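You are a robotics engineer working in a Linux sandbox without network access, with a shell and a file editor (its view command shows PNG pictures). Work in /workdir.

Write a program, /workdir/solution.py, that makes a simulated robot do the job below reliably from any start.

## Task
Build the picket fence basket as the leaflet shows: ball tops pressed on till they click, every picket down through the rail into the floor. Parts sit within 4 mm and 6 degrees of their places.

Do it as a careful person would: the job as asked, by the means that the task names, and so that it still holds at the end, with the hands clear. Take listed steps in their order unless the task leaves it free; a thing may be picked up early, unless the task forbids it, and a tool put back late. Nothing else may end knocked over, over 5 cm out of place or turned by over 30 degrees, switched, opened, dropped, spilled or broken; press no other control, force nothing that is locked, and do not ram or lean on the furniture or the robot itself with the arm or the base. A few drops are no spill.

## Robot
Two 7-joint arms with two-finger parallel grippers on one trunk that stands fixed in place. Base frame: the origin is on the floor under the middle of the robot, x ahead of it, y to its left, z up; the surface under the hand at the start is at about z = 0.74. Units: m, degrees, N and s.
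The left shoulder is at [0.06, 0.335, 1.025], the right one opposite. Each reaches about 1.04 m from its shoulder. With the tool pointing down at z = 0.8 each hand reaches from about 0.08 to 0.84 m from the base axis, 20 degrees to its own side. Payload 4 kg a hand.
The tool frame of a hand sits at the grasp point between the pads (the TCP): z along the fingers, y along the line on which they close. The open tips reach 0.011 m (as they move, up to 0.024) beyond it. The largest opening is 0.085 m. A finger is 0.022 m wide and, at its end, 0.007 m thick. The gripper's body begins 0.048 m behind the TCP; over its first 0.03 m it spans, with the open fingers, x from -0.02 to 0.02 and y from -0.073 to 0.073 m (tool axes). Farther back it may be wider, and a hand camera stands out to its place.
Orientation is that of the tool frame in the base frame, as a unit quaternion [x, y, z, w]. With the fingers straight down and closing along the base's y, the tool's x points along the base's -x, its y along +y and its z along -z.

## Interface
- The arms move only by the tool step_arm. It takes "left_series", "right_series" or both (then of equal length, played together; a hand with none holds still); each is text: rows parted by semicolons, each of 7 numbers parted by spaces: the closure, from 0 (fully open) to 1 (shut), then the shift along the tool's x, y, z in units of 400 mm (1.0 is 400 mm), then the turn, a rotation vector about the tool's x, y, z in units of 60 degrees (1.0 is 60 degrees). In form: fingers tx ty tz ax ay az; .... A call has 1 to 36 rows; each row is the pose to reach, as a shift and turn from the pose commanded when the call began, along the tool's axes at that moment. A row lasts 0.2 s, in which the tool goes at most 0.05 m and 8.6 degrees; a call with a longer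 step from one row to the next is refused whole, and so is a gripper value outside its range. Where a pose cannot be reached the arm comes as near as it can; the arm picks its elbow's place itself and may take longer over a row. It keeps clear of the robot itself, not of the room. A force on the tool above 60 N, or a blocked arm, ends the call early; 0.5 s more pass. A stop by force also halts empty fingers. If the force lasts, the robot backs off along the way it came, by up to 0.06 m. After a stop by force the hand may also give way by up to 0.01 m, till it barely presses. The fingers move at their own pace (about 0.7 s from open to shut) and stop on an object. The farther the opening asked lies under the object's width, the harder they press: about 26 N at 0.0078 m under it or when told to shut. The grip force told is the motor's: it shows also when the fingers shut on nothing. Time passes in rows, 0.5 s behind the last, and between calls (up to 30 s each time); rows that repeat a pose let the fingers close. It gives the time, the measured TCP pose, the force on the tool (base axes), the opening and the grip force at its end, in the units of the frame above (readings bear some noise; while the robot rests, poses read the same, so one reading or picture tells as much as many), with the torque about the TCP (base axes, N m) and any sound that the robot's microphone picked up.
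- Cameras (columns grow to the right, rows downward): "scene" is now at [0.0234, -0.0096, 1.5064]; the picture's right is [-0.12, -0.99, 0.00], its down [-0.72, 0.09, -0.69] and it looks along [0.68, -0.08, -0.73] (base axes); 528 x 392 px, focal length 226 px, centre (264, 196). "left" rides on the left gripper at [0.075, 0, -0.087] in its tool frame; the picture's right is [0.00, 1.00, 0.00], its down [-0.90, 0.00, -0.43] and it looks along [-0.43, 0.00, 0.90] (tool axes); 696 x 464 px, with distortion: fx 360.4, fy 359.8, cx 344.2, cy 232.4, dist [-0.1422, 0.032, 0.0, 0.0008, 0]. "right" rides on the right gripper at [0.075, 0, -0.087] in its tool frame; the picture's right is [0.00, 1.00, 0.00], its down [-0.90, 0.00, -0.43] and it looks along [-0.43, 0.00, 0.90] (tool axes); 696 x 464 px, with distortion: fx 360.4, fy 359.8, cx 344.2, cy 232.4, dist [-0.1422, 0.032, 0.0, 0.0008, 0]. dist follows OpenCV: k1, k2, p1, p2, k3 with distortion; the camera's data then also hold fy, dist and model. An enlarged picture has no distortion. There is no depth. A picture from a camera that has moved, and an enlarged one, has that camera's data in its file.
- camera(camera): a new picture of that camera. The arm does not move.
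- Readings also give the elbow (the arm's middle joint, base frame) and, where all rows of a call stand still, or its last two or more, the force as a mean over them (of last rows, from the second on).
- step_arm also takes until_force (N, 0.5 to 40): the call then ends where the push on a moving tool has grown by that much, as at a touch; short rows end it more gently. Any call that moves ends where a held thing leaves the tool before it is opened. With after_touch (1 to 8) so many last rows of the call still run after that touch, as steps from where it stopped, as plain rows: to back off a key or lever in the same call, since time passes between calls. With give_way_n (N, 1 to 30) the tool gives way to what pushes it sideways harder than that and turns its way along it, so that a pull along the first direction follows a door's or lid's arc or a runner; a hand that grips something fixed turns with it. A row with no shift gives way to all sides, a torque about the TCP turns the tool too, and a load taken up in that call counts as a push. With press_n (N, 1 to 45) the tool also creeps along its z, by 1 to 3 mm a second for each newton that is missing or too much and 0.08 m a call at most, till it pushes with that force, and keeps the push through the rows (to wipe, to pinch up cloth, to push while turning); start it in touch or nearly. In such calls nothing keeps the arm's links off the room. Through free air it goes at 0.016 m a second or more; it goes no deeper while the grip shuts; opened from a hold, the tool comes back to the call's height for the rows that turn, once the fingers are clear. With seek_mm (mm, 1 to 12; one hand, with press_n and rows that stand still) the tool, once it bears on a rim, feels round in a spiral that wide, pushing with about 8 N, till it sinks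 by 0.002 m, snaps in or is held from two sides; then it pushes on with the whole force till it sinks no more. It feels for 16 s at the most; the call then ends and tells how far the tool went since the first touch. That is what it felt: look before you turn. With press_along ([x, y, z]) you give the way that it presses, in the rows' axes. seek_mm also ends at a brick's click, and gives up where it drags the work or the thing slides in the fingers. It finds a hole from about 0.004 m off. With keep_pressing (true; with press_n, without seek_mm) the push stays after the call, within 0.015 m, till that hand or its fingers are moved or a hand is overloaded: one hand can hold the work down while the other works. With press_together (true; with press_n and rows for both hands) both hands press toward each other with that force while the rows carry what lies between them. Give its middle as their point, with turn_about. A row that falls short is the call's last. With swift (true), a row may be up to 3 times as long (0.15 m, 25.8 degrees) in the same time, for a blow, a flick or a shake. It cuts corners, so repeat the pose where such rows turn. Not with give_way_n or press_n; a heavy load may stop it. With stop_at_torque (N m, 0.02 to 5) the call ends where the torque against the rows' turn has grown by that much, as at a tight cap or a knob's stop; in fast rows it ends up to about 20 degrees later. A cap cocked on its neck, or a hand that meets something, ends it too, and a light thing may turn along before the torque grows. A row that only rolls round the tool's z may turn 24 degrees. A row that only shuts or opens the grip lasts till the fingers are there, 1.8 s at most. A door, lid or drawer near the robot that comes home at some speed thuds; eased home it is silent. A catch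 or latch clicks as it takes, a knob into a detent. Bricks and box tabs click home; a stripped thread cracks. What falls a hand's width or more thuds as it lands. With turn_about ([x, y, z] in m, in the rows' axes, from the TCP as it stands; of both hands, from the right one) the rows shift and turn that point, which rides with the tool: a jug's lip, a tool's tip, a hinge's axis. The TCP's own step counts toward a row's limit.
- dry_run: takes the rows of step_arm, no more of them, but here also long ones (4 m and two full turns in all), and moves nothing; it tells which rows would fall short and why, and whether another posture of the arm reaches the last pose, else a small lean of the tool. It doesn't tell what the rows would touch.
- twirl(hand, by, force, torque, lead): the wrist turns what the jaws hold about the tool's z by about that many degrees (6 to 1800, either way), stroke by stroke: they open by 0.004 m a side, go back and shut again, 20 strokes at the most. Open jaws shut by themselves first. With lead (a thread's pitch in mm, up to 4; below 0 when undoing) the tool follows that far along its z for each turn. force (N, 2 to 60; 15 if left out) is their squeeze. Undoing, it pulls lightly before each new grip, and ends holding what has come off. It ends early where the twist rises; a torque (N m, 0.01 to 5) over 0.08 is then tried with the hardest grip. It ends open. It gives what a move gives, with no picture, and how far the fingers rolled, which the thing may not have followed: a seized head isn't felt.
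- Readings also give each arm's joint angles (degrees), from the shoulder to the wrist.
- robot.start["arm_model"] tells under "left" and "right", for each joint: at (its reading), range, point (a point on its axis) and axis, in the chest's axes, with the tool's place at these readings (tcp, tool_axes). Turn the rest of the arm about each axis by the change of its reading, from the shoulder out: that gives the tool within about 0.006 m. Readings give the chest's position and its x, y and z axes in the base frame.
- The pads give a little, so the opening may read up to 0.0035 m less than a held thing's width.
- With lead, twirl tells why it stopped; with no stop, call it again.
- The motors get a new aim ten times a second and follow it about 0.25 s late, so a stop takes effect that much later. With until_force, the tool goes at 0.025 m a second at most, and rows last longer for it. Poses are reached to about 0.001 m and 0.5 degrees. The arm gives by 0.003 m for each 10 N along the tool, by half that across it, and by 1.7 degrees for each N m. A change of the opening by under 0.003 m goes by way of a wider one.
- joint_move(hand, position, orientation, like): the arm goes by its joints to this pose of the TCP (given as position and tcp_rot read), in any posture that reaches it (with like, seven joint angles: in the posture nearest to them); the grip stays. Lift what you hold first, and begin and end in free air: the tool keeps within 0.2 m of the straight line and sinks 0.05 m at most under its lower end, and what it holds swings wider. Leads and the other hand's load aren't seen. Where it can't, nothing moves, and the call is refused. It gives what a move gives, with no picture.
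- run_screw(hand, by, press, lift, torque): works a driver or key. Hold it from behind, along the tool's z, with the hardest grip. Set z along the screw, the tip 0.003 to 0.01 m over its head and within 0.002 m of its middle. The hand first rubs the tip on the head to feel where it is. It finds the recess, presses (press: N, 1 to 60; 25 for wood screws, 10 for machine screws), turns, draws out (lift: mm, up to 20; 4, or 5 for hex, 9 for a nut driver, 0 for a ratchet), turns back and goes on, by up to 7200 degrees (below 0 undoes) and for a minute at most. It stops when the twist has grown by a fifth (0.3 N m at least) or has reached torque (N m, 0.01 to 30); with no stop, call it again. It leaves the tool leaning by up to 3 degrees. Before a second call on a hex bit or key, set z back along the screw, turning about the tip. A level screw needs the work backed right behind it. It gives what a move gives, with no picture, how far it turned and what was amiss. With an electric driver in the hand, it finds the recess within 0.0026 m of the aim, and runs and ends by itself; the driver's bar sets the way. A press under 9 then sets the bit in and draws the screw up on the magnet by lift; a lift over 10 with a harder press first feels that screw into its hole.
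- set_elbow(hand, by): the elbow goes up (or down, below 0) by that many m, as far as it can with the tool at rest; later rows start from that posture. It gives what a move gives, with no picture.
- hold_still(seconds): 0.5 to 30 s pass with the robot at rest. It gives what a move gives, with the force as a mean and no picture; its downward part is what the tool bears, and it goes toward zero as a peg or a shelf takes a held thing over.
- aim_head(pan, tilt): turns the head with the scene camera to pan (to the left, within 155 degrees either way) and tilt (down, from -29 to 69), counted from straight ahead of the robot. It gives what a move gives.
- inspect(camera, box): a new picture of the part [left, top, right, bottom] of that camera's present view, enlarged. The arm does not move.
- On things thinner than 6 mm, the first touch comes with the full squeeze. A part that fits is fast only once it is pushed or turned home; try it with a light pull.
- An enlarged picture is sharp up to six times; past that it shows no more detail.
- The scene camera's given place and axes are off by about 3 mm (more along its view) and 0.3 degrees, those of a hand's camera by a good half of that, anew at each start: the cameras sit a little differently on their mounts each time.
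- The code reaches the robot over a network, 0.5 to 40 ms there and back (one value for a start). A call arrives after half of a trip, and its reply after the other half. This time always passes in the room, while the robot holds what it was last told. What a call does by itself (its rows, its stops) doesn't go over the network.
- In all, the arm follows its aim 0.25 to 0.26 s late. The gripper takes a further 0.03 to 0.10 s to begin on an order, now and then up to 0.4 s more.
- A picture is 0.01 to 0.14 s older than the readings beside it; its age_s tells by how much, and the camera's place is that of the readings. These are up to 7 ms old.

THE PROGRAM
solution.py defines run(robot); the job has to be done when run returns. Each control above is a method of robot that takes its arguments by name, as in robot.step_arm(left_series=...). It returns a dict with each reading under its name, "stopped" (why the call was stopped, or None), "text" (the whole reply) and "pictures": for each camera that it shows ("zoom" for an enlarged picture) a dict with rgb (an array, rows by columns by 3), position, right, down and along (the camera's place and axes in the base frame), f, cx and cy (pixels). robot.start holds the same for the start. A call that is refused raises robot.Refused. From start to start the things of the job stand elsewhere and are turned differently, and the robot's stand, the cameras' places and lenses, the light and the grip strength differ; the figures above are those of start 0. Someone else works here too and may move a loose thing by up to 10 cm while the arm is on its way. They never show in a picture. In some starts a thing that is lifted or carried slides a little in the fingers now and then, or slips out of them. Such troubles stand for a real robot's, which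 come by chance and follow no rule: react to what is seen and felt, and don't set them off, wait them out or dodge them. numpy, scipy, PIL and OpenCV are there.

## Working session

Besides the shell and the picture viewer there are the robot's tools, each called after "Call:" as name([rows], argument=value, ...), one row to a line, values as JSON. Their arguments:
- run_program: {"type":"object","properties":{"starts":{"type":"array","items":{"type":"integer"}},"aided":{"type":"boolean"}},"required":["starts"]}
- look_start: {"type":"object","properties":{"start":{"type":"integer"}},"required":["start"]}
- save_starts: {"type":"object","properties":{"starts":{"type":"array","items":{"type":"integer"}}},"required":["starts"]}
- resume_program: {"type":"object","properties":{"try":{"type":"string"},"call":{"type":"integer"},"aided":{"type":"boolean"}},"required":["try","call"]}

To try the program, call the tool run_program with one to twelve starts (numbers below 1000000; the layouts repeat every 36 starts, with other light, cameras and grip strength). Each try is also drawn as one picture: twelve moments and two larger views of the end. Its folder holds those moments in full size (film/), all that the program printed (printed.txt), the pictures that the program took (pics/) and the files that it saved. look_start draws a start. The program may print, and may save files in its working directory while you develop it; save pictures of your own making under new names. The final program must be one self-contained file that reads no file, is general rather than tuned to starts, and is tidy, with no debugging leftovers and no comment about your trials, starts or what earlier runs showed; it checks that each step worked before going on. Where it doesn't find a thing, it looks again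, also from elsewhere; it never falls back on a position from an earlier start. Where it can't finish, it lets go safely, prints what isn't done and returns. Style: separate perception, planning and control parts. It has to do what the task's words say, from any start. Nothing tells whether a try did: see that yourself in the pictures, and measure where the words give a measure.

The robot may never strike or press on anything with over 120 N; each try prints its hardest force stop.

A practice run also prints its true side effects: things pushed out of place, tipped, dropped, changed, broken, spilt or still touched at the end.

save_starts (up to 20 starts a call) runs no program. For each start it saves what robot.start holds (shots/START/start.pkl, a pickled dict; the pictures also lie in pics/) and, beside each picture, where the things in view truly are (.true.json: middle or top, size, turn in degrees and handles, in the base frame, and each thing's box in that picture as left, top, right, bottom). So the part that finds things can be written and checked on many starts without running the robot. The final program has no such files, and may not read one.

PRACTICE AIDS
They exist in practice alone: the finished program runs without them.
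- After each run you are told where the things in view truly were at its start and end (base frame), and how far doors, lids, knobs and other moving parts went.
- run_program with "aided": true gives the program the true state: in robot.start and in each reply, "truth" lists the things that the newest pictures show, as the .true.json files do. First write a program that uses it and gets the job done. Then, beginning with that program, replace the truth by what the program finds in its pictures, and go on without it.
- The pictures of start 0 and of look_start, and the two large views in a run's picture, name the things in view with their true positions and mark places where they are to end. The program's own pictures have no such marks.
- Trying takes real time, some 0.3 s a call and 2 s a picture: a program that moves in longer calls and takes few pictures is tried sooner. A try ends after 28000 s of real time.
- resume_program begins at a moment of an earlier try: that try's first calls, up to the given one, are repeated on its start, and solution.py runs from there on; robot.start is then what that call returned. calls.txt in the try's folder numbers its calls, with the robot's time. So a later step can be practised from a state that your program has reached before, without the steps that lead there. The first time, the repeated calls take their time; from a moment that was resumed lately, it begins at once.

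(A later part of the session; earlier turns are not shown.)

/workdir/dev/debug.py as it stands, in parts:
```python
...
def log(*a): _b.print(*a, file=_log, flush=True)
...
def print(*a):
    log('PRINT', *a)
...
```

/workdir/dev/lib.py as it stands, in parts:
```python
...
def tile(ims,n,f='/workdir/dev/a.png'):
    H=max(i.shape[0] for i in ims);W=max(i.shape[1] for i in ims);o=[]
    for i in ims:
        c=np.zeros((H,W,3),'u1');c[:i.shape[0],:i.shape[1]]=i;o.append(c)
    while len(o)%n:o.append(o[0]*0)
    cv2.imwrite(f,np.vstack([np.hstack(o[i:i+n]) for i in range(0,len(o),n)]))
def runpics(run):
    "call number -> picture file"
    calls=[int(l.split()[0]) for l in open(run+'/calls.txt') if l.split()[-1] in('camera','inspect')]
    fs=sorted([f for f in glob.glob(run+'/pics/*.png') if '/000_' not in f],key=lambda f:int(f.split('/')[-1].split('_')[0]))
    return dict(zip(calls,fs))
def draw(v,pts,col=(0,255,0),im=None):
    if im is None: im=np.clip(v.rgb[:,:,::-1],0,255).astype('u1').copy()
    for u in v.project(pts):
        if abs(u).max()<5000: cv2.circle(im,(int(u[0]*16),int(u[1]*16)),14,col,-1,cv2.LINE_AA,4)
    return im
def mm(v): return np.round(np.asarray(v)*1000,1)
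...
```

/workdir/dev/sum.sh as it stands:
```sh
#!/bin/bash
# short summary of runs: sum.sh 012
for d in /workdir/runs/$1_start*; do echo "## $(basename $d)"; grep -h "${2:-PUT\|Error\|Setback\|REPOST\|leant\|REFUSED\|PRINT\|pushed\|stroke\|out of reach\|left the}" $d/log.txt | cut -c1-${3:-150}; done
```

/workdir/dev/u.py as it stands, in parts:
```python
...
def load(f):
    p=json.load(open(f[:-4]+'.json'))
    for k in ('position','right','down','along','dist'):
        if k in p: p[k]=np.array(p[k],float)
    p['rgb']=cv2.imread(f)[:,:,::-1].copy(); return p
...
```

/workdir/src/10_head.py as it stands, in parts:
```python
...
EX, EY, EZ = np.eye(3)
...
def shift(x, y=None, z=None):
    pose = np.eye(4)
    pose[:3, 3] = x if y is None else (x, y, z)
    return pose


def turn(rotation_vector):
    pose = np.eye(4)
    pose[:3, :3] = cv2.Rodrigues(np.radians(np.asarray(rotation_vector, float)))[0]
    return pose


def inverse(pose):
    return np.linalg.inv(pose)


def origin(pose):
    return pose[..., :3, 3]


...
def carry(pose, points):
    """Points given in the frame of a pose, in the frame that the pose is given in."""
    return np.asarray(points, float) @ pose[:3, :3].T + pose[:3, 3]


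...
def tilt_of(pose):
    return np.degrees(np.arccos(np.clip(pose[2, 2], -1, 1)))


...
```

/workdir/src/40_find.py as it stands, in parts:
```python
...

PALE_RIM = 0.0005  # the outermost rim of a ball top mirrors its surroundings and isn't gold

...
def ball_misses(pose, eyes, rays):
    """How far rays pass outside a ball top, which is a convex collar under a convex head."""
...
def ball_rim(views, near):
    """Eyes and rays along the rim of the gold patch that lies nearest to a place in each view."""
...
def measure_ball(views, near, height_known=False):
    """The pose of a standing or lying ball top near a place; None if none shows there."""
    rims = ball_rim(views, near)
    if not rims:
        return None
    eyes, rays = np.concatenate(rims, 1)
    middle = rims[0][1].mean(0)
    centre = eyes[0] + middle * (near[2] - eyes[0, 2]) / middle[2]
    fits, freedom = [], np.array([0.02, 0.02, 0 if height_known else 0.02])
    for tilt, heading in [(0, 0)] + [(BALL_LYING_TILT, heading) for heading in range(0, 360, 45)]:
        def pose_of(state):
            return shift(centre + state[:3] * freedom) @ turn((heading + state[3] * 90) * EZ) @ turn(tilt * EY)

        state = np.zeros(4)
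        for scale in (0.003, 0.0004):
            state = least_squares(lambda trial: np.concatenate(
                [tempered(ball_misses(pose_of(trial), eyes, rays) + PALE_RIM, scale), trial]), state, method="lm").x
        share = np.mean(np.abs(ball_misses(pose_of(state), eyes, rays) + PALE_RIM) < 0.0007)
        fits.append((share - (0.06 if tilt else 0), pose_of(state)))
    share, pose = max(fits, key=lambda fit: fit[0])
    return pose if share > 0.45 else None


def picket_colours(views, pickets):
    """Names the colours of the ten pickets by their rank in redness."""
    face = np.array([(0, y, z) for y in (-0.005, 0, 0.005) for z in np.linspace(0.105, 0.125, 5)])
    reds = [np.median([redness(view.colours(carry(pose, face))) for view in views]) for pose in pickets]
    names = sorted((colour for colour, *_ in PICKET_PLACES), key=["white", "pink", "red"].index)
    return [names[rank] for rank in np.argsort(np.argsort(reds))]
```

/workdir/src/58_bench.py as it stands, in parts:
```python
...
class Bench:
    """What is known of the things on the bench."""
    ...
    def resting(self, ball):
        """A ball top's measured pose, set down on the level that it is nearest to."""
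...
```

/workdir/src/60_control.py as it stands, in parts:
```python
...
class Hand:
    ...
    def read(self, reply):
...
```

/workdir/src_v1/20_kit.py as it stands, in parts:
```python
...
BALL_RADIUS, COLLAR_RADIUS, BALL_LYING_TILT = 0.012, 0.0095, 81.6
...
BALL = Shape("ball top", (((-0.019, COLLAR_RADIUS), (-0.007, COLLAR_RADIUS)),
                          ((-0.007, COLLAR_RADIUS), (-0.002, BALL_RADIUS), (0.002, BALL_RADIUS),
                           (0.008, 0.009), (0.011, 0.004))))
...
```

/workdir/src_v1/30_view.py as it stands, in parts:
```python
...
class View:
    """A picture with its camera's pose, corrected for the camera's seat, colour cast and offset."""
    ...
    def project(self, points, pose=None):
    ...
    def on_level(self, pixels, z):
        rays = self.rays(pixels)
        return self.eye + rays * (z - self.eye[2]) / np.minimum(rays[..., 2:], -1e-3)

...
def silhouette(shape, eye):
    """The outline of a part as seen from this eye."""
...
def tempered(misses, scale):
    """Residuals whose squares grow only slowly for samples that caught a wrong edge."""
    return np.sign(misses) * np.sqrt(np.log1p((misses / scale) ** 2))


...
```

```bash
cd /workdir && dev/sum.sh 015 "PUT\|Error\|Setback\|leant\|REFUSED\|PRINT\|FELL\|DROPPING\|PRESS\|GAUGE\|rearrange\|stroke\|SLIDE\|rail share\|out of reach" 170
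```

```text
## 015_start1
rearrange ball top [-111.7 -163.9   -5. ] inf ball top at (-145, 0) mm from the floor's middle
stroke 8.413812512954244
DROPPING post 15 21
PRINT the post slipped out of the fingers
FELL post [ 53.6 -36.2   8.4] 90 -140.0 [0.768, 0.794]
DROPPING post 2 11
PRINT the post slipped out of the fingers
FELL post [-84.1 181.1 -11.6] 90 -150.0 [0.749, 0.773]
DROPPING post 1 12
PRINT the post slipped out of the fingers
FELL post [-140.1  169.1   40.4] 0 -103.0 [0.755, 0.871]
DROPPING post 14 17
PRINT an arm was stopped on its way
    raise Setback("an arm was stopped on its way")
<run_path>.Setback: an arm was stopped on its way
## 015_start13
rearrange ball top [-129.9 -103.2   -1.6] 8.1 ball top at (-145, 85) mm from the floor's middle
rearrange ball top [-147.1   88.3   -8.6] 12.8 ball top at (-145, -85) mm from the floor's middle
rearrange ball top [-148.   -87.4   -1.6] 7.8 ball top at (-145, 85) mm from the floor's middle
rearrange ball top [-144.6   83.    -8.6] 12.8 ball top at (-145, -85) mm from the floor's middle
rearrange ball top [-158.6  -86.6   -8.6] 1.6 ball top at (-170, 0) mm from the floor's middle
rearrange ball top [-170.2    3.9   -8.6] 15.9 ball top at (-145, -85) mm from the floor's middle
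rearrange ball top [-144.7  -89.6   -1.6] 7.2 ball top at (-145, 85) mm from the floor's middle
PRINT the ball top is no longer where it was
rearrange ball top [ -92.7 -163.9   -5. ] inf ball top at (-145, 0) mm from the floor's middle
stroke 3.093575122980464
rearrange ball top [ -90.2 -129.1   -1.6] inf ball top at (-145, 0) mm from the floor's middle
stroke 1.6372181065559812
DROPPING white picket 10 15
PRINT the white picket slipped out of the fingers
FELL white picket [  25.4 -130.1  -18. ] 90 -91.0 [0.752, 0.757]
PUT post -0.0 -0.0 0
PUT post -0.2 -0.2 0
PUT post -0.2 -0.2 0
PUT post -0.5 -0.5 0
rail share 0.8380281690140845
PUT rail 0.3 0.3 0
PUT ball top -0.3 -0.3 1
PRINT the hand met something on its way to the ball top
PUT ball top -2.9 -2.9 1
PUT ball top 0.0 0.0 1
rearrange ball top [ -90.2 -129.1   -1.6] inf ball top at (-145, 0) mm from the floor's middle
stroke 3.652182342210682
GAUGE -0.5
PUT ball top 0.4 0.4 1
DROPPING white picket 20 24
PRINT the white picket slipped out of the fingers
FELL white picket [-25.4  73.   69. ] 9 1.0 [0.772, 0.911]
PUT white picket -0.2 -0.2 0
DROPPING white picket 23 28
PRINT the white picket slipped out of the fingers
FELL white picket [  22.4 -105.1   50. ] 6 -3.0 [0.752, 0.892]
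DROPPING white picket 1 22
PRINT the white picket slipped out of the fingers
FELL white picket [  -4.7 -169.1   54. ] 43 -90.0 [0.773, 0.879]
PUT pink picket -0.1 -0.1 0
DROPPING pink picket 0 17
PRINT the pink picket slipped out of the fingers
FELL pink picket [  40.1 -335.1   50. ] 0 -91.0 [0.752, 0.892]
PRINT enough
## 015_start14
rearrange ball top [-132.3  -21.5   -1.6] 9.8 ball top at (-145, 0) mm from the floor's middle
DROPPING ball top 33 36
PRINT the ball top slipped out of the fingers
rearrange ball top [-147.3  -22.7   -8.6] 12.9 ball top at (-145, 45) mm from the floor's middle
rearrange ball top [-150.9   44.4   -1.6] 8.1 ball top at (-145, 85) mm from the floor's middle
rearrange ball top [-148.5   87.9   -8.6] 12.7 ball top at (-145, -85) mm from the floor's middle
rearrange ball top [-146.3  -89.6   -1.6] 7.2 ball top at (-145, 85) mm from the floor's middle
rearrange ball top [-147.4   89.2   -8.6] 12.7 ball top at (-145, -85) mm from the floor's middle
rearrange ball top [-145.4  -88.8   -1.6] 7.2 ball top at (-145, 85) mm from the floor's middle
rearrange ball top [-145.6   89.9   -8.6] 12.7 ball top at (-145, -85) mm from the floor's middle
rearrange ball top [-148.4  -87.9   -1.6] 7.7 ball top at (-145, 85) mm from the floor's middle
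rearrange ball top [-151.1   87.    -8.6] 12.7 ball top at (-145, -85) mm from the floor's middle
rearrange ball top [-151.1  -87.6   -1.6] 7.9 ball top at (-145, 85) mm from the floor's middle
PRINT the ball top slipped out of the fingers
rearrange ball top [-104.2   41.2   -8.6] 21.7 ball top at (-135, 40) mm from the floor's middle
stroke 0.8156550620091514
DROPPING pink picket 18 21
PRINT the pink picket slipped out of the fingers
FELL pink picket [  39.7 -334.9   50. ] 0 -90.0 [0.752, 0.892]
rearrange ball top [-102.    52.7   -8.6] inf ball top at (-145, 0) mm from the floor's middle
stroke 1.0656131742547112
DROPPING white picket 9 19
PRINT the white picket slipped out of the fingers
FELL white picket [   3.1 -122.9  -18. ] 90 -86.0 [0.752, 0.757]
rearrange ball top [-90.9 233.6  -5. ] 2.0 ball top at (-145, -45) mm from the floor's middle
PUT post 0.2 0.2 0
PUT post -0.2 -0.2 0
SLIDE post [ 0.  -0.6 14.7] [  0.5   0.1 -14.7] 1
SLIDE post [ 0.4 -0.6 14.6] [  0.3  -0.6 -14.6] 1
SLIDE post [ 0.4 -0.4 15.2] [  0.1  -0.5 -15.2] 0
SLIDE post [-0.3 -0.6 14.8] [  0.7  -0.1 -14.8] 0
SLIDE post [-0.2 -0.3 14.5] [  0.4   0.  -14.5] 0
SLIDE post [-0.5 -0.6 14.9] [  0.6   0.2 -15. ] 0
SLIDE post [-0.4  0.  14.9] [  0.1   0.4 -14.9] 1
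SLIDE post [-0.4 -0.  14.9] [  0.2   0.4 -14.9] 1
SLIDE post [-0.2  0.  15. ] [  0.1   0.2 -15. ] 0
SLIDE post [-0.3  0.  14.7] [  0.1   0.3 -14.7] 0
SLIDE post [-0.3 -0.1 15.2] [  0.2   0.3 -15.2] 0
SLIDE post [-0.4  0.4 14.2] [ -0.1   0.6 -14.2] 0
SLIDE post [-0.7  0.6 14.8] [ -0.2   0.9 -14.8] 0
SLIDE post [ 0.2 -0.1 14.9] [  0.1  -0.2 -14.9] 0
SLIDE post [ 0.1 -0.4 14.7] [  0.3  -0.2 -14.7] 0
SLIDE post [-0.8 -0.1 14.9] [  0.4   0.7 -14.9] 1
SLIDE post [-1.  -0.3 14.4] [  0.7   0.8 -14.4] 1
SLIDE post [-0.8 -0.2 14.8] [  0.5   0.6 -14.8] 1
SLIDE post [-0.7 -0.2 15.2] [  0.4   0.6 -15.2] 1
SLIDE post [-0.9  0.3 14.8] [  0.1   1.  -14.8] 1
GAUGE 14.8
PUT post -0.2 -0.2 0
PUT post 0.1 0.1 0
rail share 0.8327272727272728
PUT rail 0.9 0.9 0
PRINT the ball top slipped out of the fingers
DROPPING ball top 5 20
PRINT the ball top slipped out of the fingers
PRINT a ball top is nowhere to be seen
PRINT a ball top is nowhere to be seen
PRINT a ball top is nowhere to be seen
PRINT a ball top is nowhere to be seen
PRINT a ball top is nowhere to be seen
PRINT a ball top is nowhere to be seen
PRINT a ball top is nowhere to be seen
PRINT a ball top is nowhere to be seen
```

View /workdir/runs/015_start13/film.png

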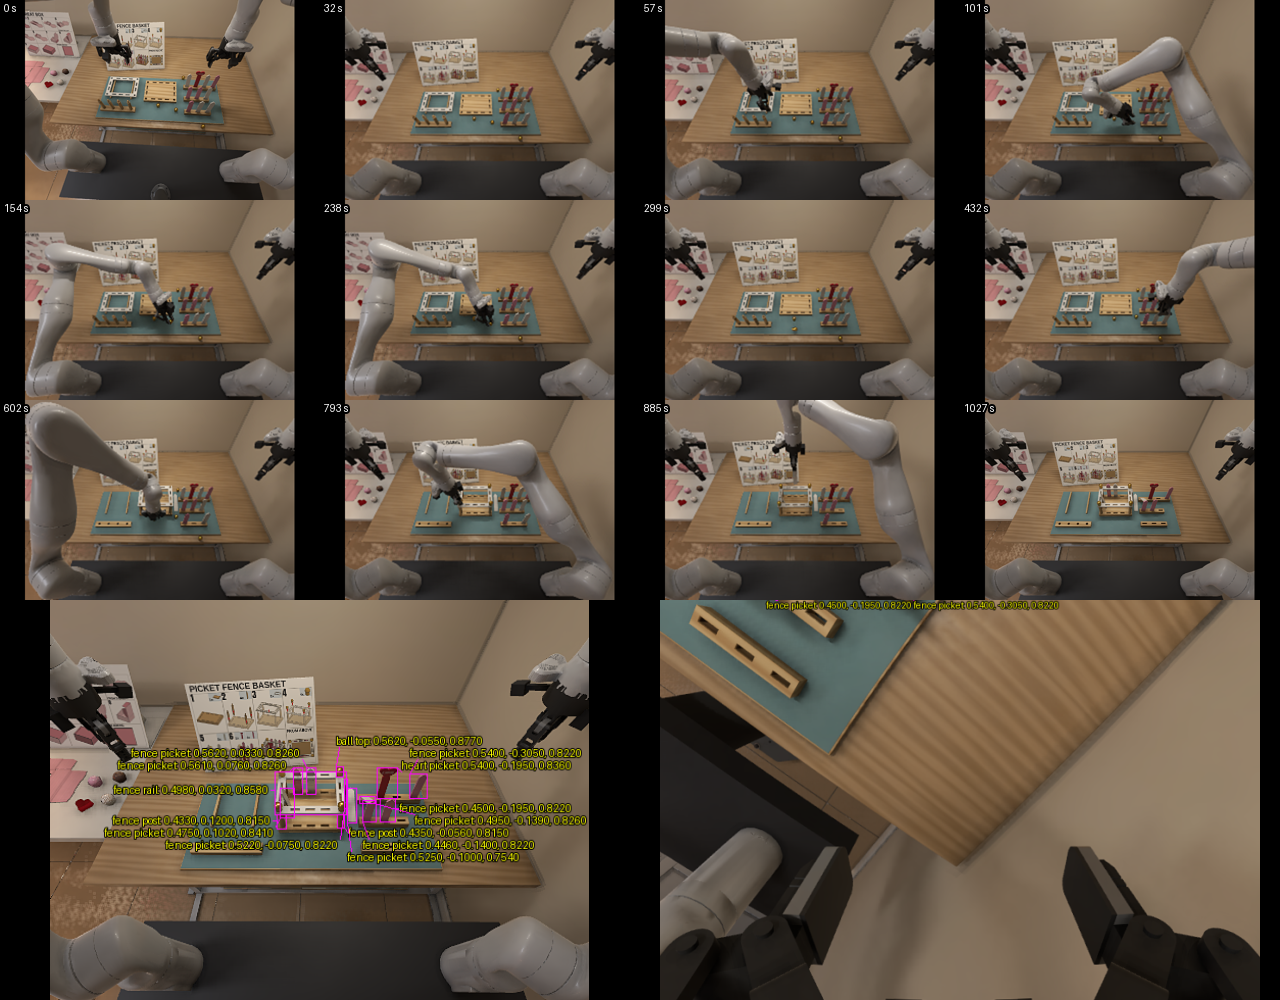

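```bash
cd /workdir && grep -n "spot\|gather\|again\|rearrange\|inspect" runs/015_start13/log.txt | head -50 | cut -c1-200; cat dev/u.py
```

```text
7:  #7 inspect {'camera': 'scene', 'box': [211, 171, 299, 236]}
24:  #23 inspect {'camera': 'scene', 'box': [277, 160, 392, 245]}
25:  #24 inspect {'camera': 'scene', 'box': [233, 137, 460, 305]}
26:  #25 inspect {'camera': 'scene', 'box': [44, 137, 271, 305]}
28:  #27 inspect {'camera': 'left', 'box': [278, 102, 413, 192]}
30:  #29 inspect {'camera': 'left', 'box': [284, 24, 413, 110]}
31:spot [397.   39.4 764. ] 0.7963742472276643 (array([-105.5,    9.6,   -1. ]), np.float64(0.0))
34:  #32 inspect {'camera': 'right', 'box': [277, 103, 412, 193]}
36:  #34 inspect {'camera': 'right', 'box': [274, 26, 405, 113]}
37:spot [372.7 -69.7 764. ] 0.7926247526913528 (array([-129.9,  -99.2,   -1. ]), np.float64(81.6))
39:  #36 inspect {'camera': 'right', 'box': [280, 105, 407, 189]}
41:  #38 inspect {'camera': 'right', 'box': [278, 29, 404, 113]}
42:spot [ 621.1 -121.1  764. ] 1.0743205229201813 (array([ 119.2, -151. ,   -4. ]), np.float64(0.0))
44:  #40 inspect {'camera': 'right', 'box': [274, 101, 410, 192]}
46:  #42 inspect {'camera': 'right', 'box': [283, 27, 413, 114]}
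47:spot [ 275.9 -220.1  764. ] 0.966672484362961 (array([-221.2, -252.7,  -13. ]), np.float64(0.0))
48:gather [-221.2 -252.7  -13. ] 4.630368484775088 False
49:gather [ 119.2 -151.    -4. ] 0.0 False
50:gather [-129.9  -99.2   -1. ] inf False
51:rearrange ball top [-129.9 -103.2   -1.6] 8.1 ball top at (-145, 85) mm from the floor's middle
53:  #44 inspect {'camera': 'right', 'box': [211, 119, 481, 299]}
54:again ball top (array([0.5, 0.5, 0. ]), np.float64(0.0))
67:  #57 inspect {'camera': 'left', 'box': [272, 99, 408, 189]}
69:  #59 inspect {'camera': 'left', 'box': [276, 26, 403, 111]}
70:gather [-144.3   85.5   -8. ] inf False
71:rearrange ball top [-147.1   88.3   -8.6] 12.8 ball top at (-145, -85) mm from the floor's middle
73:  #61 inspect {'camera': 'left', 'box': [215, 113, 474, 286]}
74:again ball top (array([0.2, 0.6, 0. ]), np.float64(81.6))
87:  #74 inspect {'camera': 'right', 'box': [278, 101, 413, 191]}
89:  #76 inspect {'camera': 'right', 'box': [283, 29, 409, 114]}
90:gather [-145.2  -84.6   -1. ] inf False
91:rearrange ball top [-148.   -87.4   -1.6] 7.8 ball top at (-145, 85) mm from the floor's middle
93:  #78 inspect {'camera': 'right', 'box': [207, 109, 484, 294]}
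94:again ball top (array([-0. , -0.5,  0. ]), np.float64(0.0))
106:  #90 inspect {'camera': 'left', 'box': [274, 102, 409, 192]}
108:  #92 inspect {'camera': 'left', 'box': [276, 22, 404, 107]}
109:gather [-141.7   80.3   -8. ] inf False
110:rearrange ball top [-144.6   83.    -8.6] 12.8 ball top at (-145, -85) mm from the floor's middle
112:  #94 inspect {'camera': 'left', 'box': [209, 109, 473, 285]}
113:again ball top (array([0.5, 0.3, 0. ]), np.float64(81.6))
125:  #106 inspect {'camera': 'right', 'box': [276, 102, 410, 191]}
127:  #108 inspect {'camera': 'right', 'box': [256, 31, 384, 117]}
128:gather [-161.4  -89.4   -8. ] inf False
129:rearrange ball top [-158.6  -86.6   -8.6] 1.6 ball top at (-170, 0) mm from the floor's middle
131:  #110 inspect {'camera': 'right', 'box': [263, 136, 433, 249]}
132:again ball top (array([ 0. , -0.6,  0. ]), np.float64(81.6))
143:  #121 inspect {'camera': 'right', 'box': [278, 103, 413, 193]}
145:  #123 inspect {'camera': 'right', 'box': [281, 26, 411, 113]}
146:gather [-170.2   -0.    -8. ] inf False
147:rearrange ball top [-170.2    3.9   -8.6] 15.9 ball top at (-145, -85) mm from the floor's middle
import json,cv2,numpy as np
def load(f):
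    p=json.load(open(f[:-4]+'.json'))
    for k in ('position','right','down','along','dist'):
        if k in p: p[k]=np.array(p[k],float)
    p['rgb']=cv2.imread(f)[:,:,::-1].copy(); return p
def project(pic,P):
    d=np.asarray(P,float)-pic['position']; z=d@pic['along']; x=d@pic['right']/z; y=d@pic['down']/z
    if 'dist' in pic:
        k1,k2,p1,p2,k3=pic['dist']; r2=x*x+y*y; k=1+k1*r2+k2*r2*r2+k3*r2**3
        x,y=x*k+2*p1*x*y+p2*(r2+2*x*x),y*k+p1*(r2+2*y*y)+2*p2*x*y
    return np.stack([pic['cx']+pic['f']*x,pic['cy']+pic.get('fy',pic['f'])*y],-1)
def ortho(pic,o,a,b,ra,rb,res,grid=10,gain=1):
    A=np.arange(ra[0],ra[1],res);B=np.arange(rb[0],rb[1],res)
    P=np.array(o)+(A[None,:,None]*np.array(a)+B[:,None,None]*np.array(b))/1000
    uv=project(pic,P).astype('f4')-0.5
    im=cv2.remap(pic['rgb'][:,:,::-1].copy(),uv[...,0],uv[...,1],cv2.INTER_CUBIC)
    im=np.clip(im*float(gain),0,255).astype('u1')
    ov=im.copy()
    for g in range(int(np.ceil(ra[0]/grid))*grid,int(ra[1]),grid):
        x=int(round((g-ra[0])/res)); cv2.line(ov,(x,0),(x,9999),(0,255,0),1)
    for g in range(int(np.ceil(rb[0]/grid))*grid,int(rb[1]),grid):
        x=int(round((g-rb[0])/res)); cv2.line(ov,(0,x),(9999,x),(0,255,0),1)
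    im=cv2.addWeighted(im,.75,ov,.25,0)
    for g in range(int(np.ceil(ra[0]/grid/2))*grid*2,int(ra[1]),grid*2): cv2.putText(im,str(g),(int((g-ra[0])/res),10),0,.35,(0,255,255))
    for g in range(int(np.ceil(rb[0]/grid))*grid,int(rb[1]),grid): cv2.putText(im,str(g),(0,int((g-rb[0])/res)),0,.35,(0,255,255))
    return im
import glob,pickle
def shots(run):
    F,S=pickle.load(open(run+'/shots.pkl','rb'))
    fs=[f for f in sorted(glob.glob(run+'/pics/*.png')) if '/000_' not in f]
    out=[]
    for (tag,side,p,R,meta),f in zip(S,fs):
        pic=load(f); out.append((tag,side,p,R,pic))
    return F,out,[load(f) for f in fs[len(S):]]
```

```bash
cd /workdir && cat > dev/t_b.py <<'E'
exec(open('/workdir/dev/lib.py').read())
R=runpics('/workdir/runs/015_start13')
ims=[]
for n in (32,34,74,76,57,59):
    v=View(load(R[n])); im=v.rgb[:,:,::-1].astype('u1').copy()
    ims.append(cv2.resize(im,None,fx=.6,fy=.6))
tile(ims,2)
E
python dev/t_b.py
```

```text
(no output)
```

View /workdir/dev/a.png

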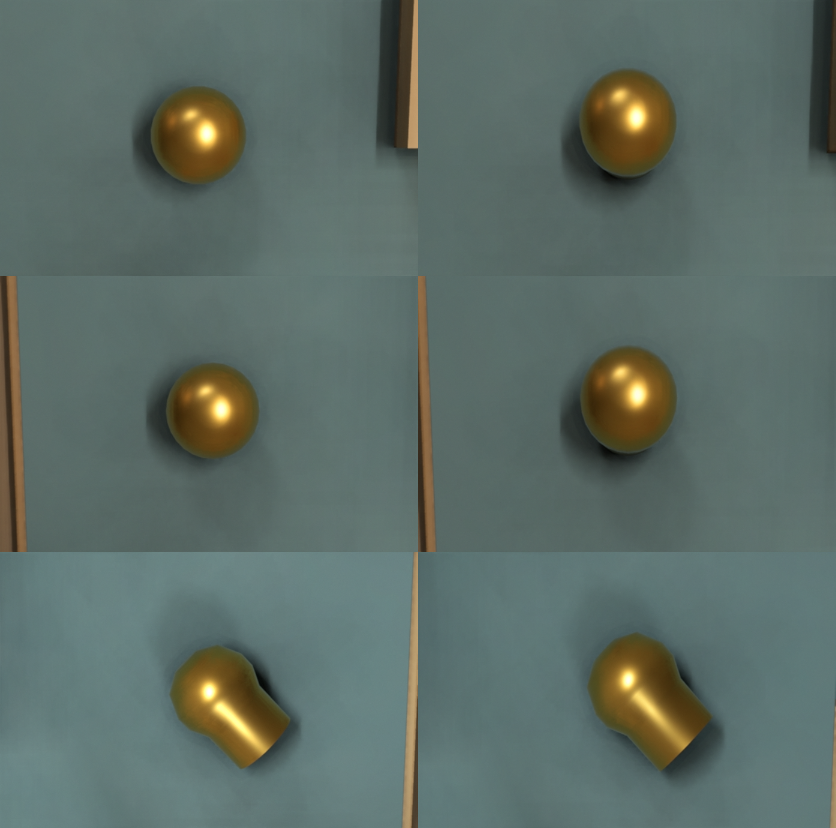

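```bash
cd /workdir && cat > dev/t_b.py <<'E'
exec(open('/workdir/dev/lib.py').read())
run='/workdir/runs/015_start13'
R=runpics(run)
sh,t=pickle.load(open(sorted(glob.glob(run+'/*_fell.pkl'))[0],'rb')); st=sh[0][2]; print(st['cams'])
kit=st['kit']
for ns,cam,near in (((32,34),'right',(-.130,-.099,-.001)),((74,76),'right',(-.145,-.085,-.001)),((27,29),'left',(-.1055,.0096,-.001)),((57,59),'left',(-.144,.085,-.008))):
    vs=[View(load(R[n]),*st['cams'][cam]) for n in ns]; near=carry(kit,near)
    for hk in (False,True):
        p=measure_ball(vs,near,hk); rims=ball_rim(vs,near)
        print(ns,hk,mm(carry(inverse(kit),origin(p))),tilt_of(p))
        for r in rims: print('   ',mm(ball_misses(p,*r)[::6]))
E
python dev/t_b.py
```

```text
{'scene': (array([-0.001, -0.002, -0.003,  0.255, -0.27 , -0.031]), array([0.988, 0.951, 0.888]), array([0., 0., 0.])), 'left': (array([-0.001, -0.   , -0.001, -0.035, -0.094, -0.075]), array([0.883, 0.825, 0.747]), array([-0.   ,  0.001,  0.   ])), 'right': (array([ 0.   , -0.   ,  0.002,  0.001, -0.006,  0.039]), array([0.918, 0.893, 0.825]), array([ 0., -0., -0.]))}
(32, 34) False [-129.9  -98.7   -5.8] 0.0
    [-1.1 -1.1 -1.  -0.9 -0.7 -0.6 -0.5 -0.4 -0.5 -0.7 -0.9 -0.9 -0.9 -1.2 -1.2]
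    [-0.4 -0.4 -0.7 -0.9 -0.9 -1.1 -1.3 -1.9 -1.5 -1.1 -0.9 -0.8 -0.7 -0.5 -0.4]
(32, 34) True [-129.9  -99.2   -1. ] 81.6
    [-0.2 -0.3 -0.6 -1.  -1.  -0.7 -4.6 -9.  -6.  -1.8 -1.  -1.1 -0.5 -0.5 -0.4]
    [-0.4 -0.6 -0.8 -1.2 -1.  -0.6 -4.7 -8.3 -5.5 -0.8 -0.7 -1.1 -0.6 -0.6 -0.6]
(74, 76) False [-145.1  -84.1   -5.4] 0.0
    [-1.2 -1.3 -1.1 -1.1 -1.  -0.8 -0.6 -0.5 -0.5 -0.4 -0.6 -0.6 -0.9 -1.1 -1.1]
    [-0.3 -0.4 -0.5 -0.7 -0.8 -0.9 -1.3 -1.8 -1.7 -1.3 -1.1 -1.  -0.9 -0.7 -0.4]
(74, 76) True [-145.2  -84.6   -1. ] 81.6
    [-0.9 -0.8 -1.1 -0.9 -3.2 -7.3 -6.7 -2.5 -0.6 -0.9 -0.6 -0.5 -0.4 -0.2 -0.3]
    [-0.8 -0.6 -0.9 -0.6 -2.4 -6.  -7.9 -3.3 -0.7 -1.  -0.8 -1.  -0.6 -0.2 -0.5]
(27, 29) False [-105.7    8.6   -6. ] 0.0
    [-1.3 -1.3 -1.  -0.7 -0.6 -0.5 -0.6 -0.6 -0.5 -0.6 -0.7 -0.9 -1.1 -1.3 -1.4]
    [-0.4 -0.5 -0.7 -0.7 -0.8 -1.1 -1.4 -2.  -1.4 -1.  -0.8 -0.7 -0.6 -0.5 -0.3]
(27, 29) True [-105.5    9.6   -1. ] 0.0
    [-0.5 -0.7 -0.7 -0.8 -1.1 -1.4 -1.7 -1.8 -1.6 -1.4 -1.1 -0.9 -0.8 -0.6 -0.6]
    [-0.7 -0.9 -1.  -1.  -1.1 -1.3 -1.6 -2.1 -1.5 -1.  -0.8 -0.8 -0.8 -0.7 -0.6]
(57, 59) False [-144.3   85.3   -9.4] 81.6
    [-0.6 -0.9 -0.9 -0.6 -0.8 -1.  -0.8 -0.6 -0.3 -0.4 -0.4 -1.1 -0.8 -1.3 -1. ]
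    [-0.2 -0.4 -0.6 -0.6 -0.7 -1.2 -0.8 -0.7 -0.7 -0.6 -0.7 -0.6 -0.9 -1.  -0.6]
(57, 59) True [-144.3   85.5   -8. ] 81.6
    [-0.5 -0.9 -0.9 -0.6 -0.9 -1.2 -0.9 -0.8 -0.5 -0.6 -0.6 -1.  -0.8 -1.2 -0.9]
    [-0.4 -0.6 -0.8 -0.7 -0.8 -1.2 -0.8 -0.7 -0.7 -0.6 -0.7 -0.7 -1.  -1.1 -0.8]
```

```bash
cd /workdir && python - <<'E'
import pickle
d=pickle.load(open('dev/balls.pkl','rb')); print(type(d),len(d)); 
k=list(d)[0] if isinstance(d,dict) else 0
print(k,d[k])
E
grep -n -B12 -A22 "met something" runs/015_start13/log.txt | cut -c1-230
```

```text
<class 'dict'> 36
0 (array([[ 0.93404179,  0.35716373,  0.        ,  0.95085298],
       [-0.35716373,  0.93404179,  0.        ,  0.13846496],
       [ 0.        ,  0.        ,  1.        ,  0.74      ],
       [ 0.        ,  0.        ,  0.        ,  1.        ]]), [array([-0.11345743,  0.10331843, -0.008     ]), array([-0.22062206,  0.15830035, -0.008     ]), array([-0.16448228, -0.09089619, -0.008     ]), array([-0.00630494, -0.20684785, -0.008     ])])
369-PUT ball top -0.3 -0.3 1
370-  #260 614s/790s l s1 [562.5 -58.8 894.5] F [0.0, -0.3, 0.2] T [-0.02, 0.0, 0.01] w35.8 q [ 36  51 -12  57  17  72 -79]  
371-  #261 616s/791s l s4 [562.5 -59.1 935. ] F [-0.1, 0.1, -0.9] T [0.0, -0.01, -0.01] w35.8 q [ 36  49 -11  53  16  77 -77]  
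372-===== ball top at (64, 88) mm from the floor's middle
373-choose ball top [ 618.9 -120.8  768. ] 2.4
374-  #262 626s/802s l s20 [ 458.5  461.5 1079.6] F [-0.1, -0.7, 0.5] T [0.0, 0.0, -0.03] w35.8 q [-35  17 -23  82   7  83  52]  
375-  #263 630s/805s r s16 [ 619.2 -121.7  919.9] F [0.0, 0.1, -0.6] T [-0.01, 0.02, -0.01] w36.0 q [ 10  49 -17  57   6  79 -68]  
376-  #264 inspect {'camera': 'right', 'box': [266, 103, 421, 206]}
377-again ball top (array([-1.2,  0.5,  0. ]), np.float64(0.0))
378-  #265 637s/811s r s26 [ 617.8 -119.4  791.6] F [-0.1, -1.0, -0.2] T [0.03, 0.02, 0.01] w36.0 q [ 10  57 -16  66   8  62 -68] {'until_force': 5} 
379-  #266 638s/813s r s5 [ 617.5 -119.1  780.1] F [-1.1, -0.6, -0.1] T [0.0, 0.02, 0.04] w36.0 q [ 10  58 -16  66   8  61 -68] {'until_force': 5} 
380-  #267 639s/813s r s1 [ 618.9 -121.6  781.1] F [-0.2, -0.3, -0.4] T [-0.01, 0.01, -0.02] w36.0 q [  9  58 -16  66   8  61 -67] {'until_force': 5} 
381:PRINT the hand met something on its way to the ball top
382-===== ball top at (64, 88) mm from the floor's middle
383-choose ball top [ 618.9 -120.8  768. ] 1.4
384-  #268 646s/823s r s6 [ 621.4 -121.2  824.3] F [-0.2, -0.5, 0.4] T [-0.01, -0.02, -0.02] w36.0 q [  9  55 -16  64   7  66 -67]  
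385-  #269 inspect {'camera': 'right', 'box': [230, 156, 466, 314]}
386-again ball top (array([-1.8,  1.1,  0. ]), np.float64(0.0))
387-  #270 650s/827s r s7 [ 618.9 -122.3  791.5] F [0.0, -0.3, -0.2] T [0.02, -0.04, 0.01] w36.0 q [ 10  57 -16  66   7  62 -67] {'until_force': 5} 
388-  #271 652s/828s r s5 [ 619.9 -122.2  779. ] F [0.0, -0.2, 0.8] T [-0.01, -0.06, 0.01] w36.0 q [ 10  58 -16  66   7  61 -67] {'until_force': 5} 
389-  #272 653s/829s r s1 [ 619.8 -122.2  778.8] F [0.7, 0.2, 0.2] T [0.01, 0.0, 0.01] w22.8 q [ 10  58 -16  66   7  61 -67]  
390-  #273 654s/830s r s3 [ 620.1 -121.3  809.7] F [-0.6, -0.2, -1.5] T [0.0, 0.0, -0.01] w22.8 q [  9  56 -17  65   8  64 -68]  
391-  #274 657s/834s r s15 [563.5 115.  933.6] F [-0.1, 0.6, 0.0] T [-0.03, 0.02, 0.01] w22.8 q [  35   57  -12   37    2   85 -101]  
392-  #275 659s/836s r s6 [564.7 114.7 907.3] F [-0.3, -0.1, 0.1] T [0.01, -0.03, 0.02] w22.8 q [  34   58  -14   40    4   82 -101] {'until_force': 6} 
393-  #276 662s/841s r s11 [564.7 116.  888.9] F [-0.3, 0.6, 4.0] T [0.01, 0.03, -0.04] w22.8 q [  34   58  -14   42    4   79 -101] {'until_force': 6} heard: snap
394-PECK [0. 0. 0.] short -2.9
395-PUT ball top -2.9 -2.9 1
396-  #277 663s/843s r s1 [564.2 114.9 886.4] F [0.8, 0.4, 0.1] T [0.0, 0.01, -0.01] w36.1 q [  33   59  -14   42    4   79 -101]  
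397-  #278 664s/844s r s4 [565.5 115.  926.8] F [-1.2, -0.3, 0.0] T [-0.01, 0.0, 0.0] w36.1 q [  34   58  -14   36    4   85 -101]  
398-===== ball top at (-64, -88) mm from the floor's middle
399-choose ball top [ 278.6 -222.9  759. ] 6.0
400-  #279 670s/849s r s19 [ 282.3 -222.1  816.8] F [-0.4, 0.8, 0.0] T [-0.07, 0.0, -0.01] w36.1 q [  0  31 -30 127  17  42 -28]  
401-  #280 inspect {'camera': 'right', 'box': [225, 142, 464, 302]}
402-again ball top (array([ 0.6, -0.3,  0. ]), np.float64(0.0))
403-  #281 673s/853s r s7 [ 283.2 -223.1  785.8] F [-0.1, -0.3, 0.0] T [0.0, 0.04, 0.02] w36.1 q [  3  36 -27 128  20  37 -30] {'until_force': 5} 
```

```bash
cd /workdir && grep -n -B7 -A6 "ball top slipped" runs/015_start14/log.txt | cut -c1-260 | sed -n 15,60p; tail -32 runs/015_start1/log.txt | head -14 | cut -c1-260
```

```text
--
250-  #209 inspect {'camera': 'right', 'box': [257, 0, 440, 122]}
251-again ball top (array([0.4, 0.2, 0. ]), np.float64(81.6))
252-  #210 512s/648s r s28 [ 362.4 -109.3  790. ] F [-0.5, 0.1, 0.5] T [0.0, 0.01, -0.05] w36.3 q [  9  61 -25  80   1  81 -31] {'until_force': 5} 
253-  #211 513s/649s r s5 [ 361.6 -108.5  777.5] F [0.1, 0.0, -0.2] T [0.01, -0.03, 0.0] w36.3 q [ 10  63 -25  80   2  80 -31] {'until_force': 5} 
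254-  #212 514s/650s r s1 [ 361.6 -108.5  777.4] F [0.0, 0.7, -0.3] T [0.02, 0.0, -0.02] w23.0 q [ 10  63 -25  80   2  80 -31]  
255-  #213 515s/651s r s3 [ 363.  -108.3  809.3] F [0.1, -0.1, 0.5] T [-0.01, -0.01, -0.02] w23.0 q [  9  60 -26  80   1  83 -32]  
256-  #214 519s/654s r s26 [359.8 -27.2 848.6] F [-1.0, 0.2, -0.3] T [0.02, -0.04, -0.01] w0.0 q [  0  59 -50  85  10  72  19]  stopped in row 15 (right hand): the held thing left the tool; the commanded pose is now the measured one
257:PRINT the ball top slipped out of the fingers
258-  #215 523s/657s r s17 [ 457.9 -461.7 1079.7] F [0.0, 0.0, -0.5] T [-0.01, 0.02, -0.01] w0.0 q [-51  20 -47  82  15  84  44]  
259-  #216 inspect {'camera': 'scene', 'box': [252, 139, 470, 300]}
260-  #217 inspect {'camera': 'scene', 'box': [71, 139, 289, 301]}
261-  #218 528s/662s l s15 [391.9  79.6 943.5] F [0.3, -0.1, 0.5] T [0.01, 0.02, -0.02] w84.8 q [ -8  25 -50 107  13  50  44]  
262-  #219 inspect {'camera': 'left', 'box': [269, 98, 404, 188]}
263-  #220 530s/665s l s5 [394.2 138.5 943. ] F [0.5, -0.2, -0.2] T [0.03, 0.03, 0.02] w84.8 q [-19  23 -53 110  10  50  53]  
--
527-  #363 inspect {'camera': 'left', 'box': [228, 176, 457, 328]}
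528-again ball top (array([ 0.2, -0.1,  0. ]), np.float64(81.6))
529-  #364 816s/1032s l s7 [353.6 -66.3 793.5] F [-0.4, -0.9, -0.1] T [0.0, 0.03, 0.0] w36.0 q [ 49  42 -13 100  25  38 -78] {'until_force': 5} 
530-  #365 818s/1033s l s5 [353.1 -65.6 782.6] F [0.3, -0.5, 0.3] T [0.04, 0.01, 0.01] w36.0 q [ 49  43 -13 101  26  36 -79] {'until_force': 5} 
531-  #366 818s/1034s l s1 [353.3 -65.6 782.7] F [-0.4, -0.2, 0.9] T [0.02, -0.01, 0.01] w22.6 q [ 49  43 -13 101  26  36 -79]  
532-  #367 820s/1035s l s3 [353.9 -66.2 812.3] F [0.9, -0.6, -0.3] T [0.0, 0.02, -0.01] w22.6 q [ 48  40 -14  99  24  41 -77]  
533-  #368 822s/1039s l s14 [391.9 -74.2 908.1] F [0.3, 1.6, 1.7] T [-0.1, 0.12, -0.01] w0.0 q [ 45  34 -15  87  18  57 -72]  stopped in row 7 (left hand): the held thing left the tool; the commanded pose is now the measured one
534:PRINT the ball top slipped out of the fingers
535-  #369 826s/1044s l s19 [ 461.2  458.4 1079. ] F [-0.9, -0.3, 0.7] T [0.0, -0.02, 0.02] w0.0 q [-28  16 -13  82   4  82  55]  
536-  #370 inspect {'camera': 'scene', 'box': [252, 139, 470, 300]}
537-  #371 inspect {'camera': 'scene', 'box': [71, 139, 289, 301]}
538-  #372 830s/1049s r s14 [ 322.9 -134.7  944.1] F [0.2, 0.4, 0.1] T [-0.01, -0.04, -0.02] w85.1 q [-32  20 -73 121  14  46  42]  
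539-  #373 inspect {'camera': 'right', 'box': [277, 102, 411, 192]}
540-  #374 833s/1054s r s5 [ 324.2 -194.3  945.6] F [0.5, 0.0, -0.1] T [0.0, -0.02, 0.01] w85.1 q [-51  19 -81 123  12  48  54]  
--
550-  #380 851s/1078s l s5 [278.8 359.2 769. ] F [-0.2, 0.0, 0.5] T [0.04, 0.02, 0.0] w36.0 q [ -9  34  -4 134   8  28  -2] {'until_force': 5} 
551-  #381 852s/1080s l s1 [278.9 359.2 769.1] F [0.1, -0.1, 0.3] T [-0.03, -0.01, -0.01] w22.7 q [ -9  34  -4 134   8  28  -2]  
552-  #382 853s/1081s l s3 [278.4 359.6 799. ] F [-0.2, -0.4, 0.3] T [0.0, -0.04, 0.0] w22.7 q [-10  28  -6 133   7  34  -1]  
553-        TRUE ball top [ 0.2 -0.4 -0.2] base [0.3 0.4 0.1] tilt 0 yaw 9.0 model 0.1 179.7
554-DROPPING ball top 5 20
555-  #383 858s/1086s l s20 [ 562.1 -106.8  931.6] F [0.1, -1.0, 0.1] T [0.01, -0.02, 0.0] w26.5 q [ 34  55  -1  42 -14  82 -92]  heard: thud, thud
556-  #384 859s/1087s l s1 [ 562.1 -106.8  931.7] F [0.8, 0.4, -0.3] T [-0.01, -0.01, -0.04] w0.0 q [ 34  55  -1  42 -14  82 -92]  
557:PRINT the ball top slipped out of the fingers
558-  #385 863s/1092s l s20 [ 457.5  458.5 1081.3] F [0.4, 0.2, -0.3] T [-0.02, 0.01, 0.0] w0.0 q [-25  15  -9  82   2  83  55]  
559-  #386 inspect {'camera': 'scene', 'box': [252, 139, 470, 300]}
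560-  #387 inspect {'camera': 'scene', 'box': [71, 139, 289, 301]}
561-  #388 867s/1096s r s14 [ 500.4  -97.7 1002.3] F [-0.2, 0.3, -0.3] T [-0.03, 0.01, 0.01] w85.1 q [  7  44 -57  70  42  94  30]  
562-  #389 camera {'camera': 'right'}
563-  #390 870s/1100s r s7 [621.8 -36.6 998.4] F [-1.3, 0.1, 0.2] T [-0.01, -0.02, 0.01] w85.1 q [  2  56 -63  49  39  87  45]  
PRINT an arm was stopped on its way
Traceback (most recent call last):
  File "solution.py", line 1872, in run
    try: _run(SPY)
         ~~~~^^^^^
  File "solution.py", line 1958, in _run
    _run0(robot)
    ~~~~~^^^^^^^
  File "solution.py", line 1832, in run
    Job(robot).build()
    ~~~~~~~~~~~~~~~~^^
  File "solution.py", line 1820, in build
    self.advance()
    ~~~~~~~~~~~~^^
```

```bash
cd /workdir && python - <<'E'
import re
s=open('src/40_find.py').read()
a=s.index("    fits, freedom = [], np.array([0.02, 0.02, 0 if")
b=s.index("def picket_colours")
s=s[:a]+'''    fits, freedom = [], np.array([0.02, 0.02, 0 if height_known else 0.02])
    for tilt, heading in [(0, 0)] + [(BALL_LYING_TILT, heading) for heading in range(0, 360, 45)]:
        def pose_of(state):
            return shift(centre + state[:3] * freedom) @ turn((heading + state[3] * 90) * EZ) @ turn(tilt * EY)

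        def misses(state):
            return ball_misses(pose_of(state), eyes, rays) + PALE_RIM * (1 + state[4] / 12)

        state = np.zeros(5)
        for scale in (0.003, 0.0007):
            state = least_squares(lambda trial: np.r_[tempered(misses(trial), scale), trial], state, method="lm").x
        off = np.abs(misses(state))
        fits.append((np.minimum(off, 0.003).mean() + (0.0002 if tilt else 0), np.mean(off < 0.0008), pose_of(state)))
    _, share, pose = min(fits, key=lambda fit: fit[0])
    return pose if share > 0.5 else None


'''+s[b:]
s=s.replace("PALE_RIM = 0.0005","PALE_RIM = 0.0008")
open('src/40_find.py','w').write(s)
E
cat > dev/t_b.py <<'E'
exec(open('/workdir/dev/lib.py').read())
import re
ims=[]
for run in sorted(glob.glob('/workdir/runs/015_start*')):
    R=runpics(run)
    sh,t=pickle.load(open(sorted(glob.glob(run+'/*_fell.pkl'))[0],'rb')); st=sh[0][2]; kit=st['kit']
    L=[(int(m[1]),m[2]) for l in open(run+'/log.txt') for m in [re.match(r"  #(\d+) inspect \{'camera': '(left|right)'",l)] if m]
    for (a,c),(b,d) in zip(L,L[1:]):
        if b==a+2 and c==d and a+1 not in R:
            vs=[View(load(R[n]),*st['cams'][c]) for n in (a,b)]
            near=vs[0].on_level(vs[0].size/2,0.768)
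            p=measure_ball(vs,near)
            if p is None: print(a,None); continue
            B=Bench(); B.kit=kit
            q=measure_ball(vs,origin(B.resting(p)),True)
            print(run[-8:],a,mm(carry(inverse(kit),origin(p))),round(tilt_of(p)),None if q is None else (mm(carry(inverse(kit),origin(q))),round(tilt_of(q))))
            im=draw(vs[1],carry(q,silhouette(BALL,carry(inverse(q),vs[1].eye))[:,0]))
            u=vs[1].project(origin(q)).astype(int); ims.append(cv2.resize(cv2.getRectSubPix(im,(340,340),(float(u[0]),float(u[1]))),(170,170),interpolation=cv2.INTER_AREA))
tile(ims,8)
E
python dev/t_b.py
```

```text
5_start1 27 [-174.7  107.3   -0.7] 0 (array([-174.7,  107.2,   -1. ]), 0)
29 None
5_start1 31 [-176.    57.1   -1. ] 0 (array([-176. ,   57.1,   -1. ]), 0)
5_start1 36 [-183.4 -140.7   -1.1] 0 (array([-183.4, -140.7,   -1. ]), 0)
5_start1 42 [-111.7 -163.8   -1.4] 0 (array([-111.7, -163.8,   -1. ]), 0)
5_start1 62 [-112.  -125.1   -1.6] 0 (array([-112. , -125.1,   -1. ]), 0)
_start13 27 [-105.6    9.    -2.4] 0 (array([-105.6,    9.1,   -1. ]), 0)
_start13 32 [-129.9  -99.    -2.4] 0 (array([-129.9,  -99.1,   -1. ]), 0)
34 None
_start13 36 [ 119.2 -151.1   -2.1] 0 (array([ 119.2, -151.1,   -2.1]), 0)
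38 None
_start13 40 [-221.2 -252.7  -14. ] 0 (array([-221.2, -252.8,  -13. ]), 0)
_start13 42 [-220.9 -252.9  -13.3] 0 (array([-220.9, -252.9,  -13. ]), 0)
_start13 57 [-144.3   85.5   -7.5] 82 (array([-144.3,   85.5,   -8. ]), 82)
_start13 59 [-144.    85.6   -8.2] 82 (array([-143.9,   85.6,   -8. ]), 82)
_start13 74 [-145.1  -84.5   -1.7] 0 (array([-145.2,  -84.5,   -1. ]), 0)
_start13 76 [-145.1  -84.7   -0.9] 0 (array([-145.1,  -84.8,   -1. ]), 0)
_start13 90 [-141.5   80.4   -6. ] 82 (array([-141.5,   80.2,   -8. ]), 82)
_start13 92 [-141.4   80.4   -8.2] 82 (array([-141.4,   80.3,   -8. ]), 82)
_start13 106 [-161.3  -89.6   -6.1] 82 (array([-161.4,  -89.4,   -8. ]), 82)
_start13 108 [-161.3  -89.5   -6.6] 82 (array([-161.5,  -89.6,   -8. ]), 82)
_start13 121 [-170.3   -0.    -7.6] 82 (array([-170.3,    0. ,   -8. ]), 82)
_start13 139 [-144.6  -85.5   -2. ] 0 (array([-144.6,  -85.6,   -1. ]), 0)
141 None
_start13 143 [ -92.5 -162.8   -1.5] 0 (array([ -92.8, -161.3,   -1. ]), 0)
_start13 150 [ -92.7 -163.5   -1.7] 0 (array([ -92.7, -163.5,   -1. ]), 0)
_start13 170 [ -91.6 -125.2   -2.2] 0 (array([ -91.6, -125.3,   -1. ]), 0)
_start13 319 [-161.  -125.5   -2.4] 0 (array([-161. , -125.6,   -1. ]), 0)
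_start13 321 [-160.9 -125.5   -1.4] 0 (array([-161. , -125.5,   -1. ]), 0)
31 None
_start14 33 [-90.9 233.2  -1.3] 0 (array([-90.9, 233.2,  -1. ]), 0)
35 None
_start14 37 [-132.1  -25.8   -2.9] 0 (array([-132.1,  -25.6,   -1. ]), 0)
_start14 43 [-215.3  -76.6  -13.9] 0 (array([-215.3,  -76.7,  -13. ]), 0)
45 None
_start14 59 [-144.1  -25.2   -7. ] 82 (array([-144.1,  -25.1,   -8. ]), 82)
_start14 61 [-144.1  -25.1   -7.1] 82 (array([-144.1,  -25.1,   -8. ]), 82)
_start14 74 [-146.8   44.9   -2.2] 0 (array([-146.8,   44.8,   -1. ]), 0)
_start14 76 [-146.9   44.9   -1.8] 0 (array([-146.8,   44.9,   -1. ]), 0)
_start14 91 [-145.6   85.2   -7.7] 82 (array([-145.6,   85.1,   -8. ]), 82)
_start14 93 [-145.3   85.1   -8.9] 82 (array([-145.2,   85. ,   -8. ]), 82)
_start14 107 [-146.2  -85.5   -1.9] 0 (array([-146.2,  -85.6,   -1. ]), 0)
_start14 109 [-146.   -85.5   -1.5] 0 (array([-146. ,  -85.5,   -1. ]), 0)
_start14 123 [-145.3   85.9   -7.4] 82 (array([-145.3,   85.8,   -8. ]), 82)
_start14 125 [-145.    85.8   -8.8] 82 (array([-144.9,   85.7,   -8. ]), 82)
_start14 139 [-145.4  -84.8   -1.3] 0 (array([-145.3,  -84.8,   -1. ]), 0)
_start14 141 [-145.3  -84.6   -1.6] 0 (array([-145.3,  -84.6,   -1. ]), 0)
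_start14 156 [-143.7   86.4   -7.9] 82 (array([-143.7,   86.4,   -8. ]), 82)
_start14 158 [-143.6   86.3   -9. ] 82 (array([-143.5,   86.2,   -8. ]), 82)
_start14 172 [-145.6  -84.7   -2.8] 0 (array([-145.6,  -84.9,   -1. ]), 0)
_start14 174 [-145.5  -85.1   -1.4] 0 (array([-145.5,  -85.1,   -1. ]), 0)
_start14 188 [-148.2   84.3   -6.6] 82 (array([-148.2,   84.2,   -8. ]), 82)
_start14 190 [-148.1   84.    -8.8] 82 (array([-148.,   84.,   -8.]), 82)
_start14 205 [-147.   -87.5   -2. ] 0 (array([-147. ,  -87.6,   -1. ]), 0)
_start14 207 [-147.2  -87.5   -1.1] 0 (array([-147.2,  -87.5,   -1. ]), 0)
_start14 219 [-106.8   38.2   -7.8] 82 (array([-106.8,   38.2,   -8. ]), 82)
_start14 237 [-104.6   49.9   -8.7] 82 (array([-104.6,   49.8,   -8. ]), 82)
_start14 373 [-180.1  -61.5   -6. ] 82 (array([-180.1,  -61.3,   -8. ]), 82)
```

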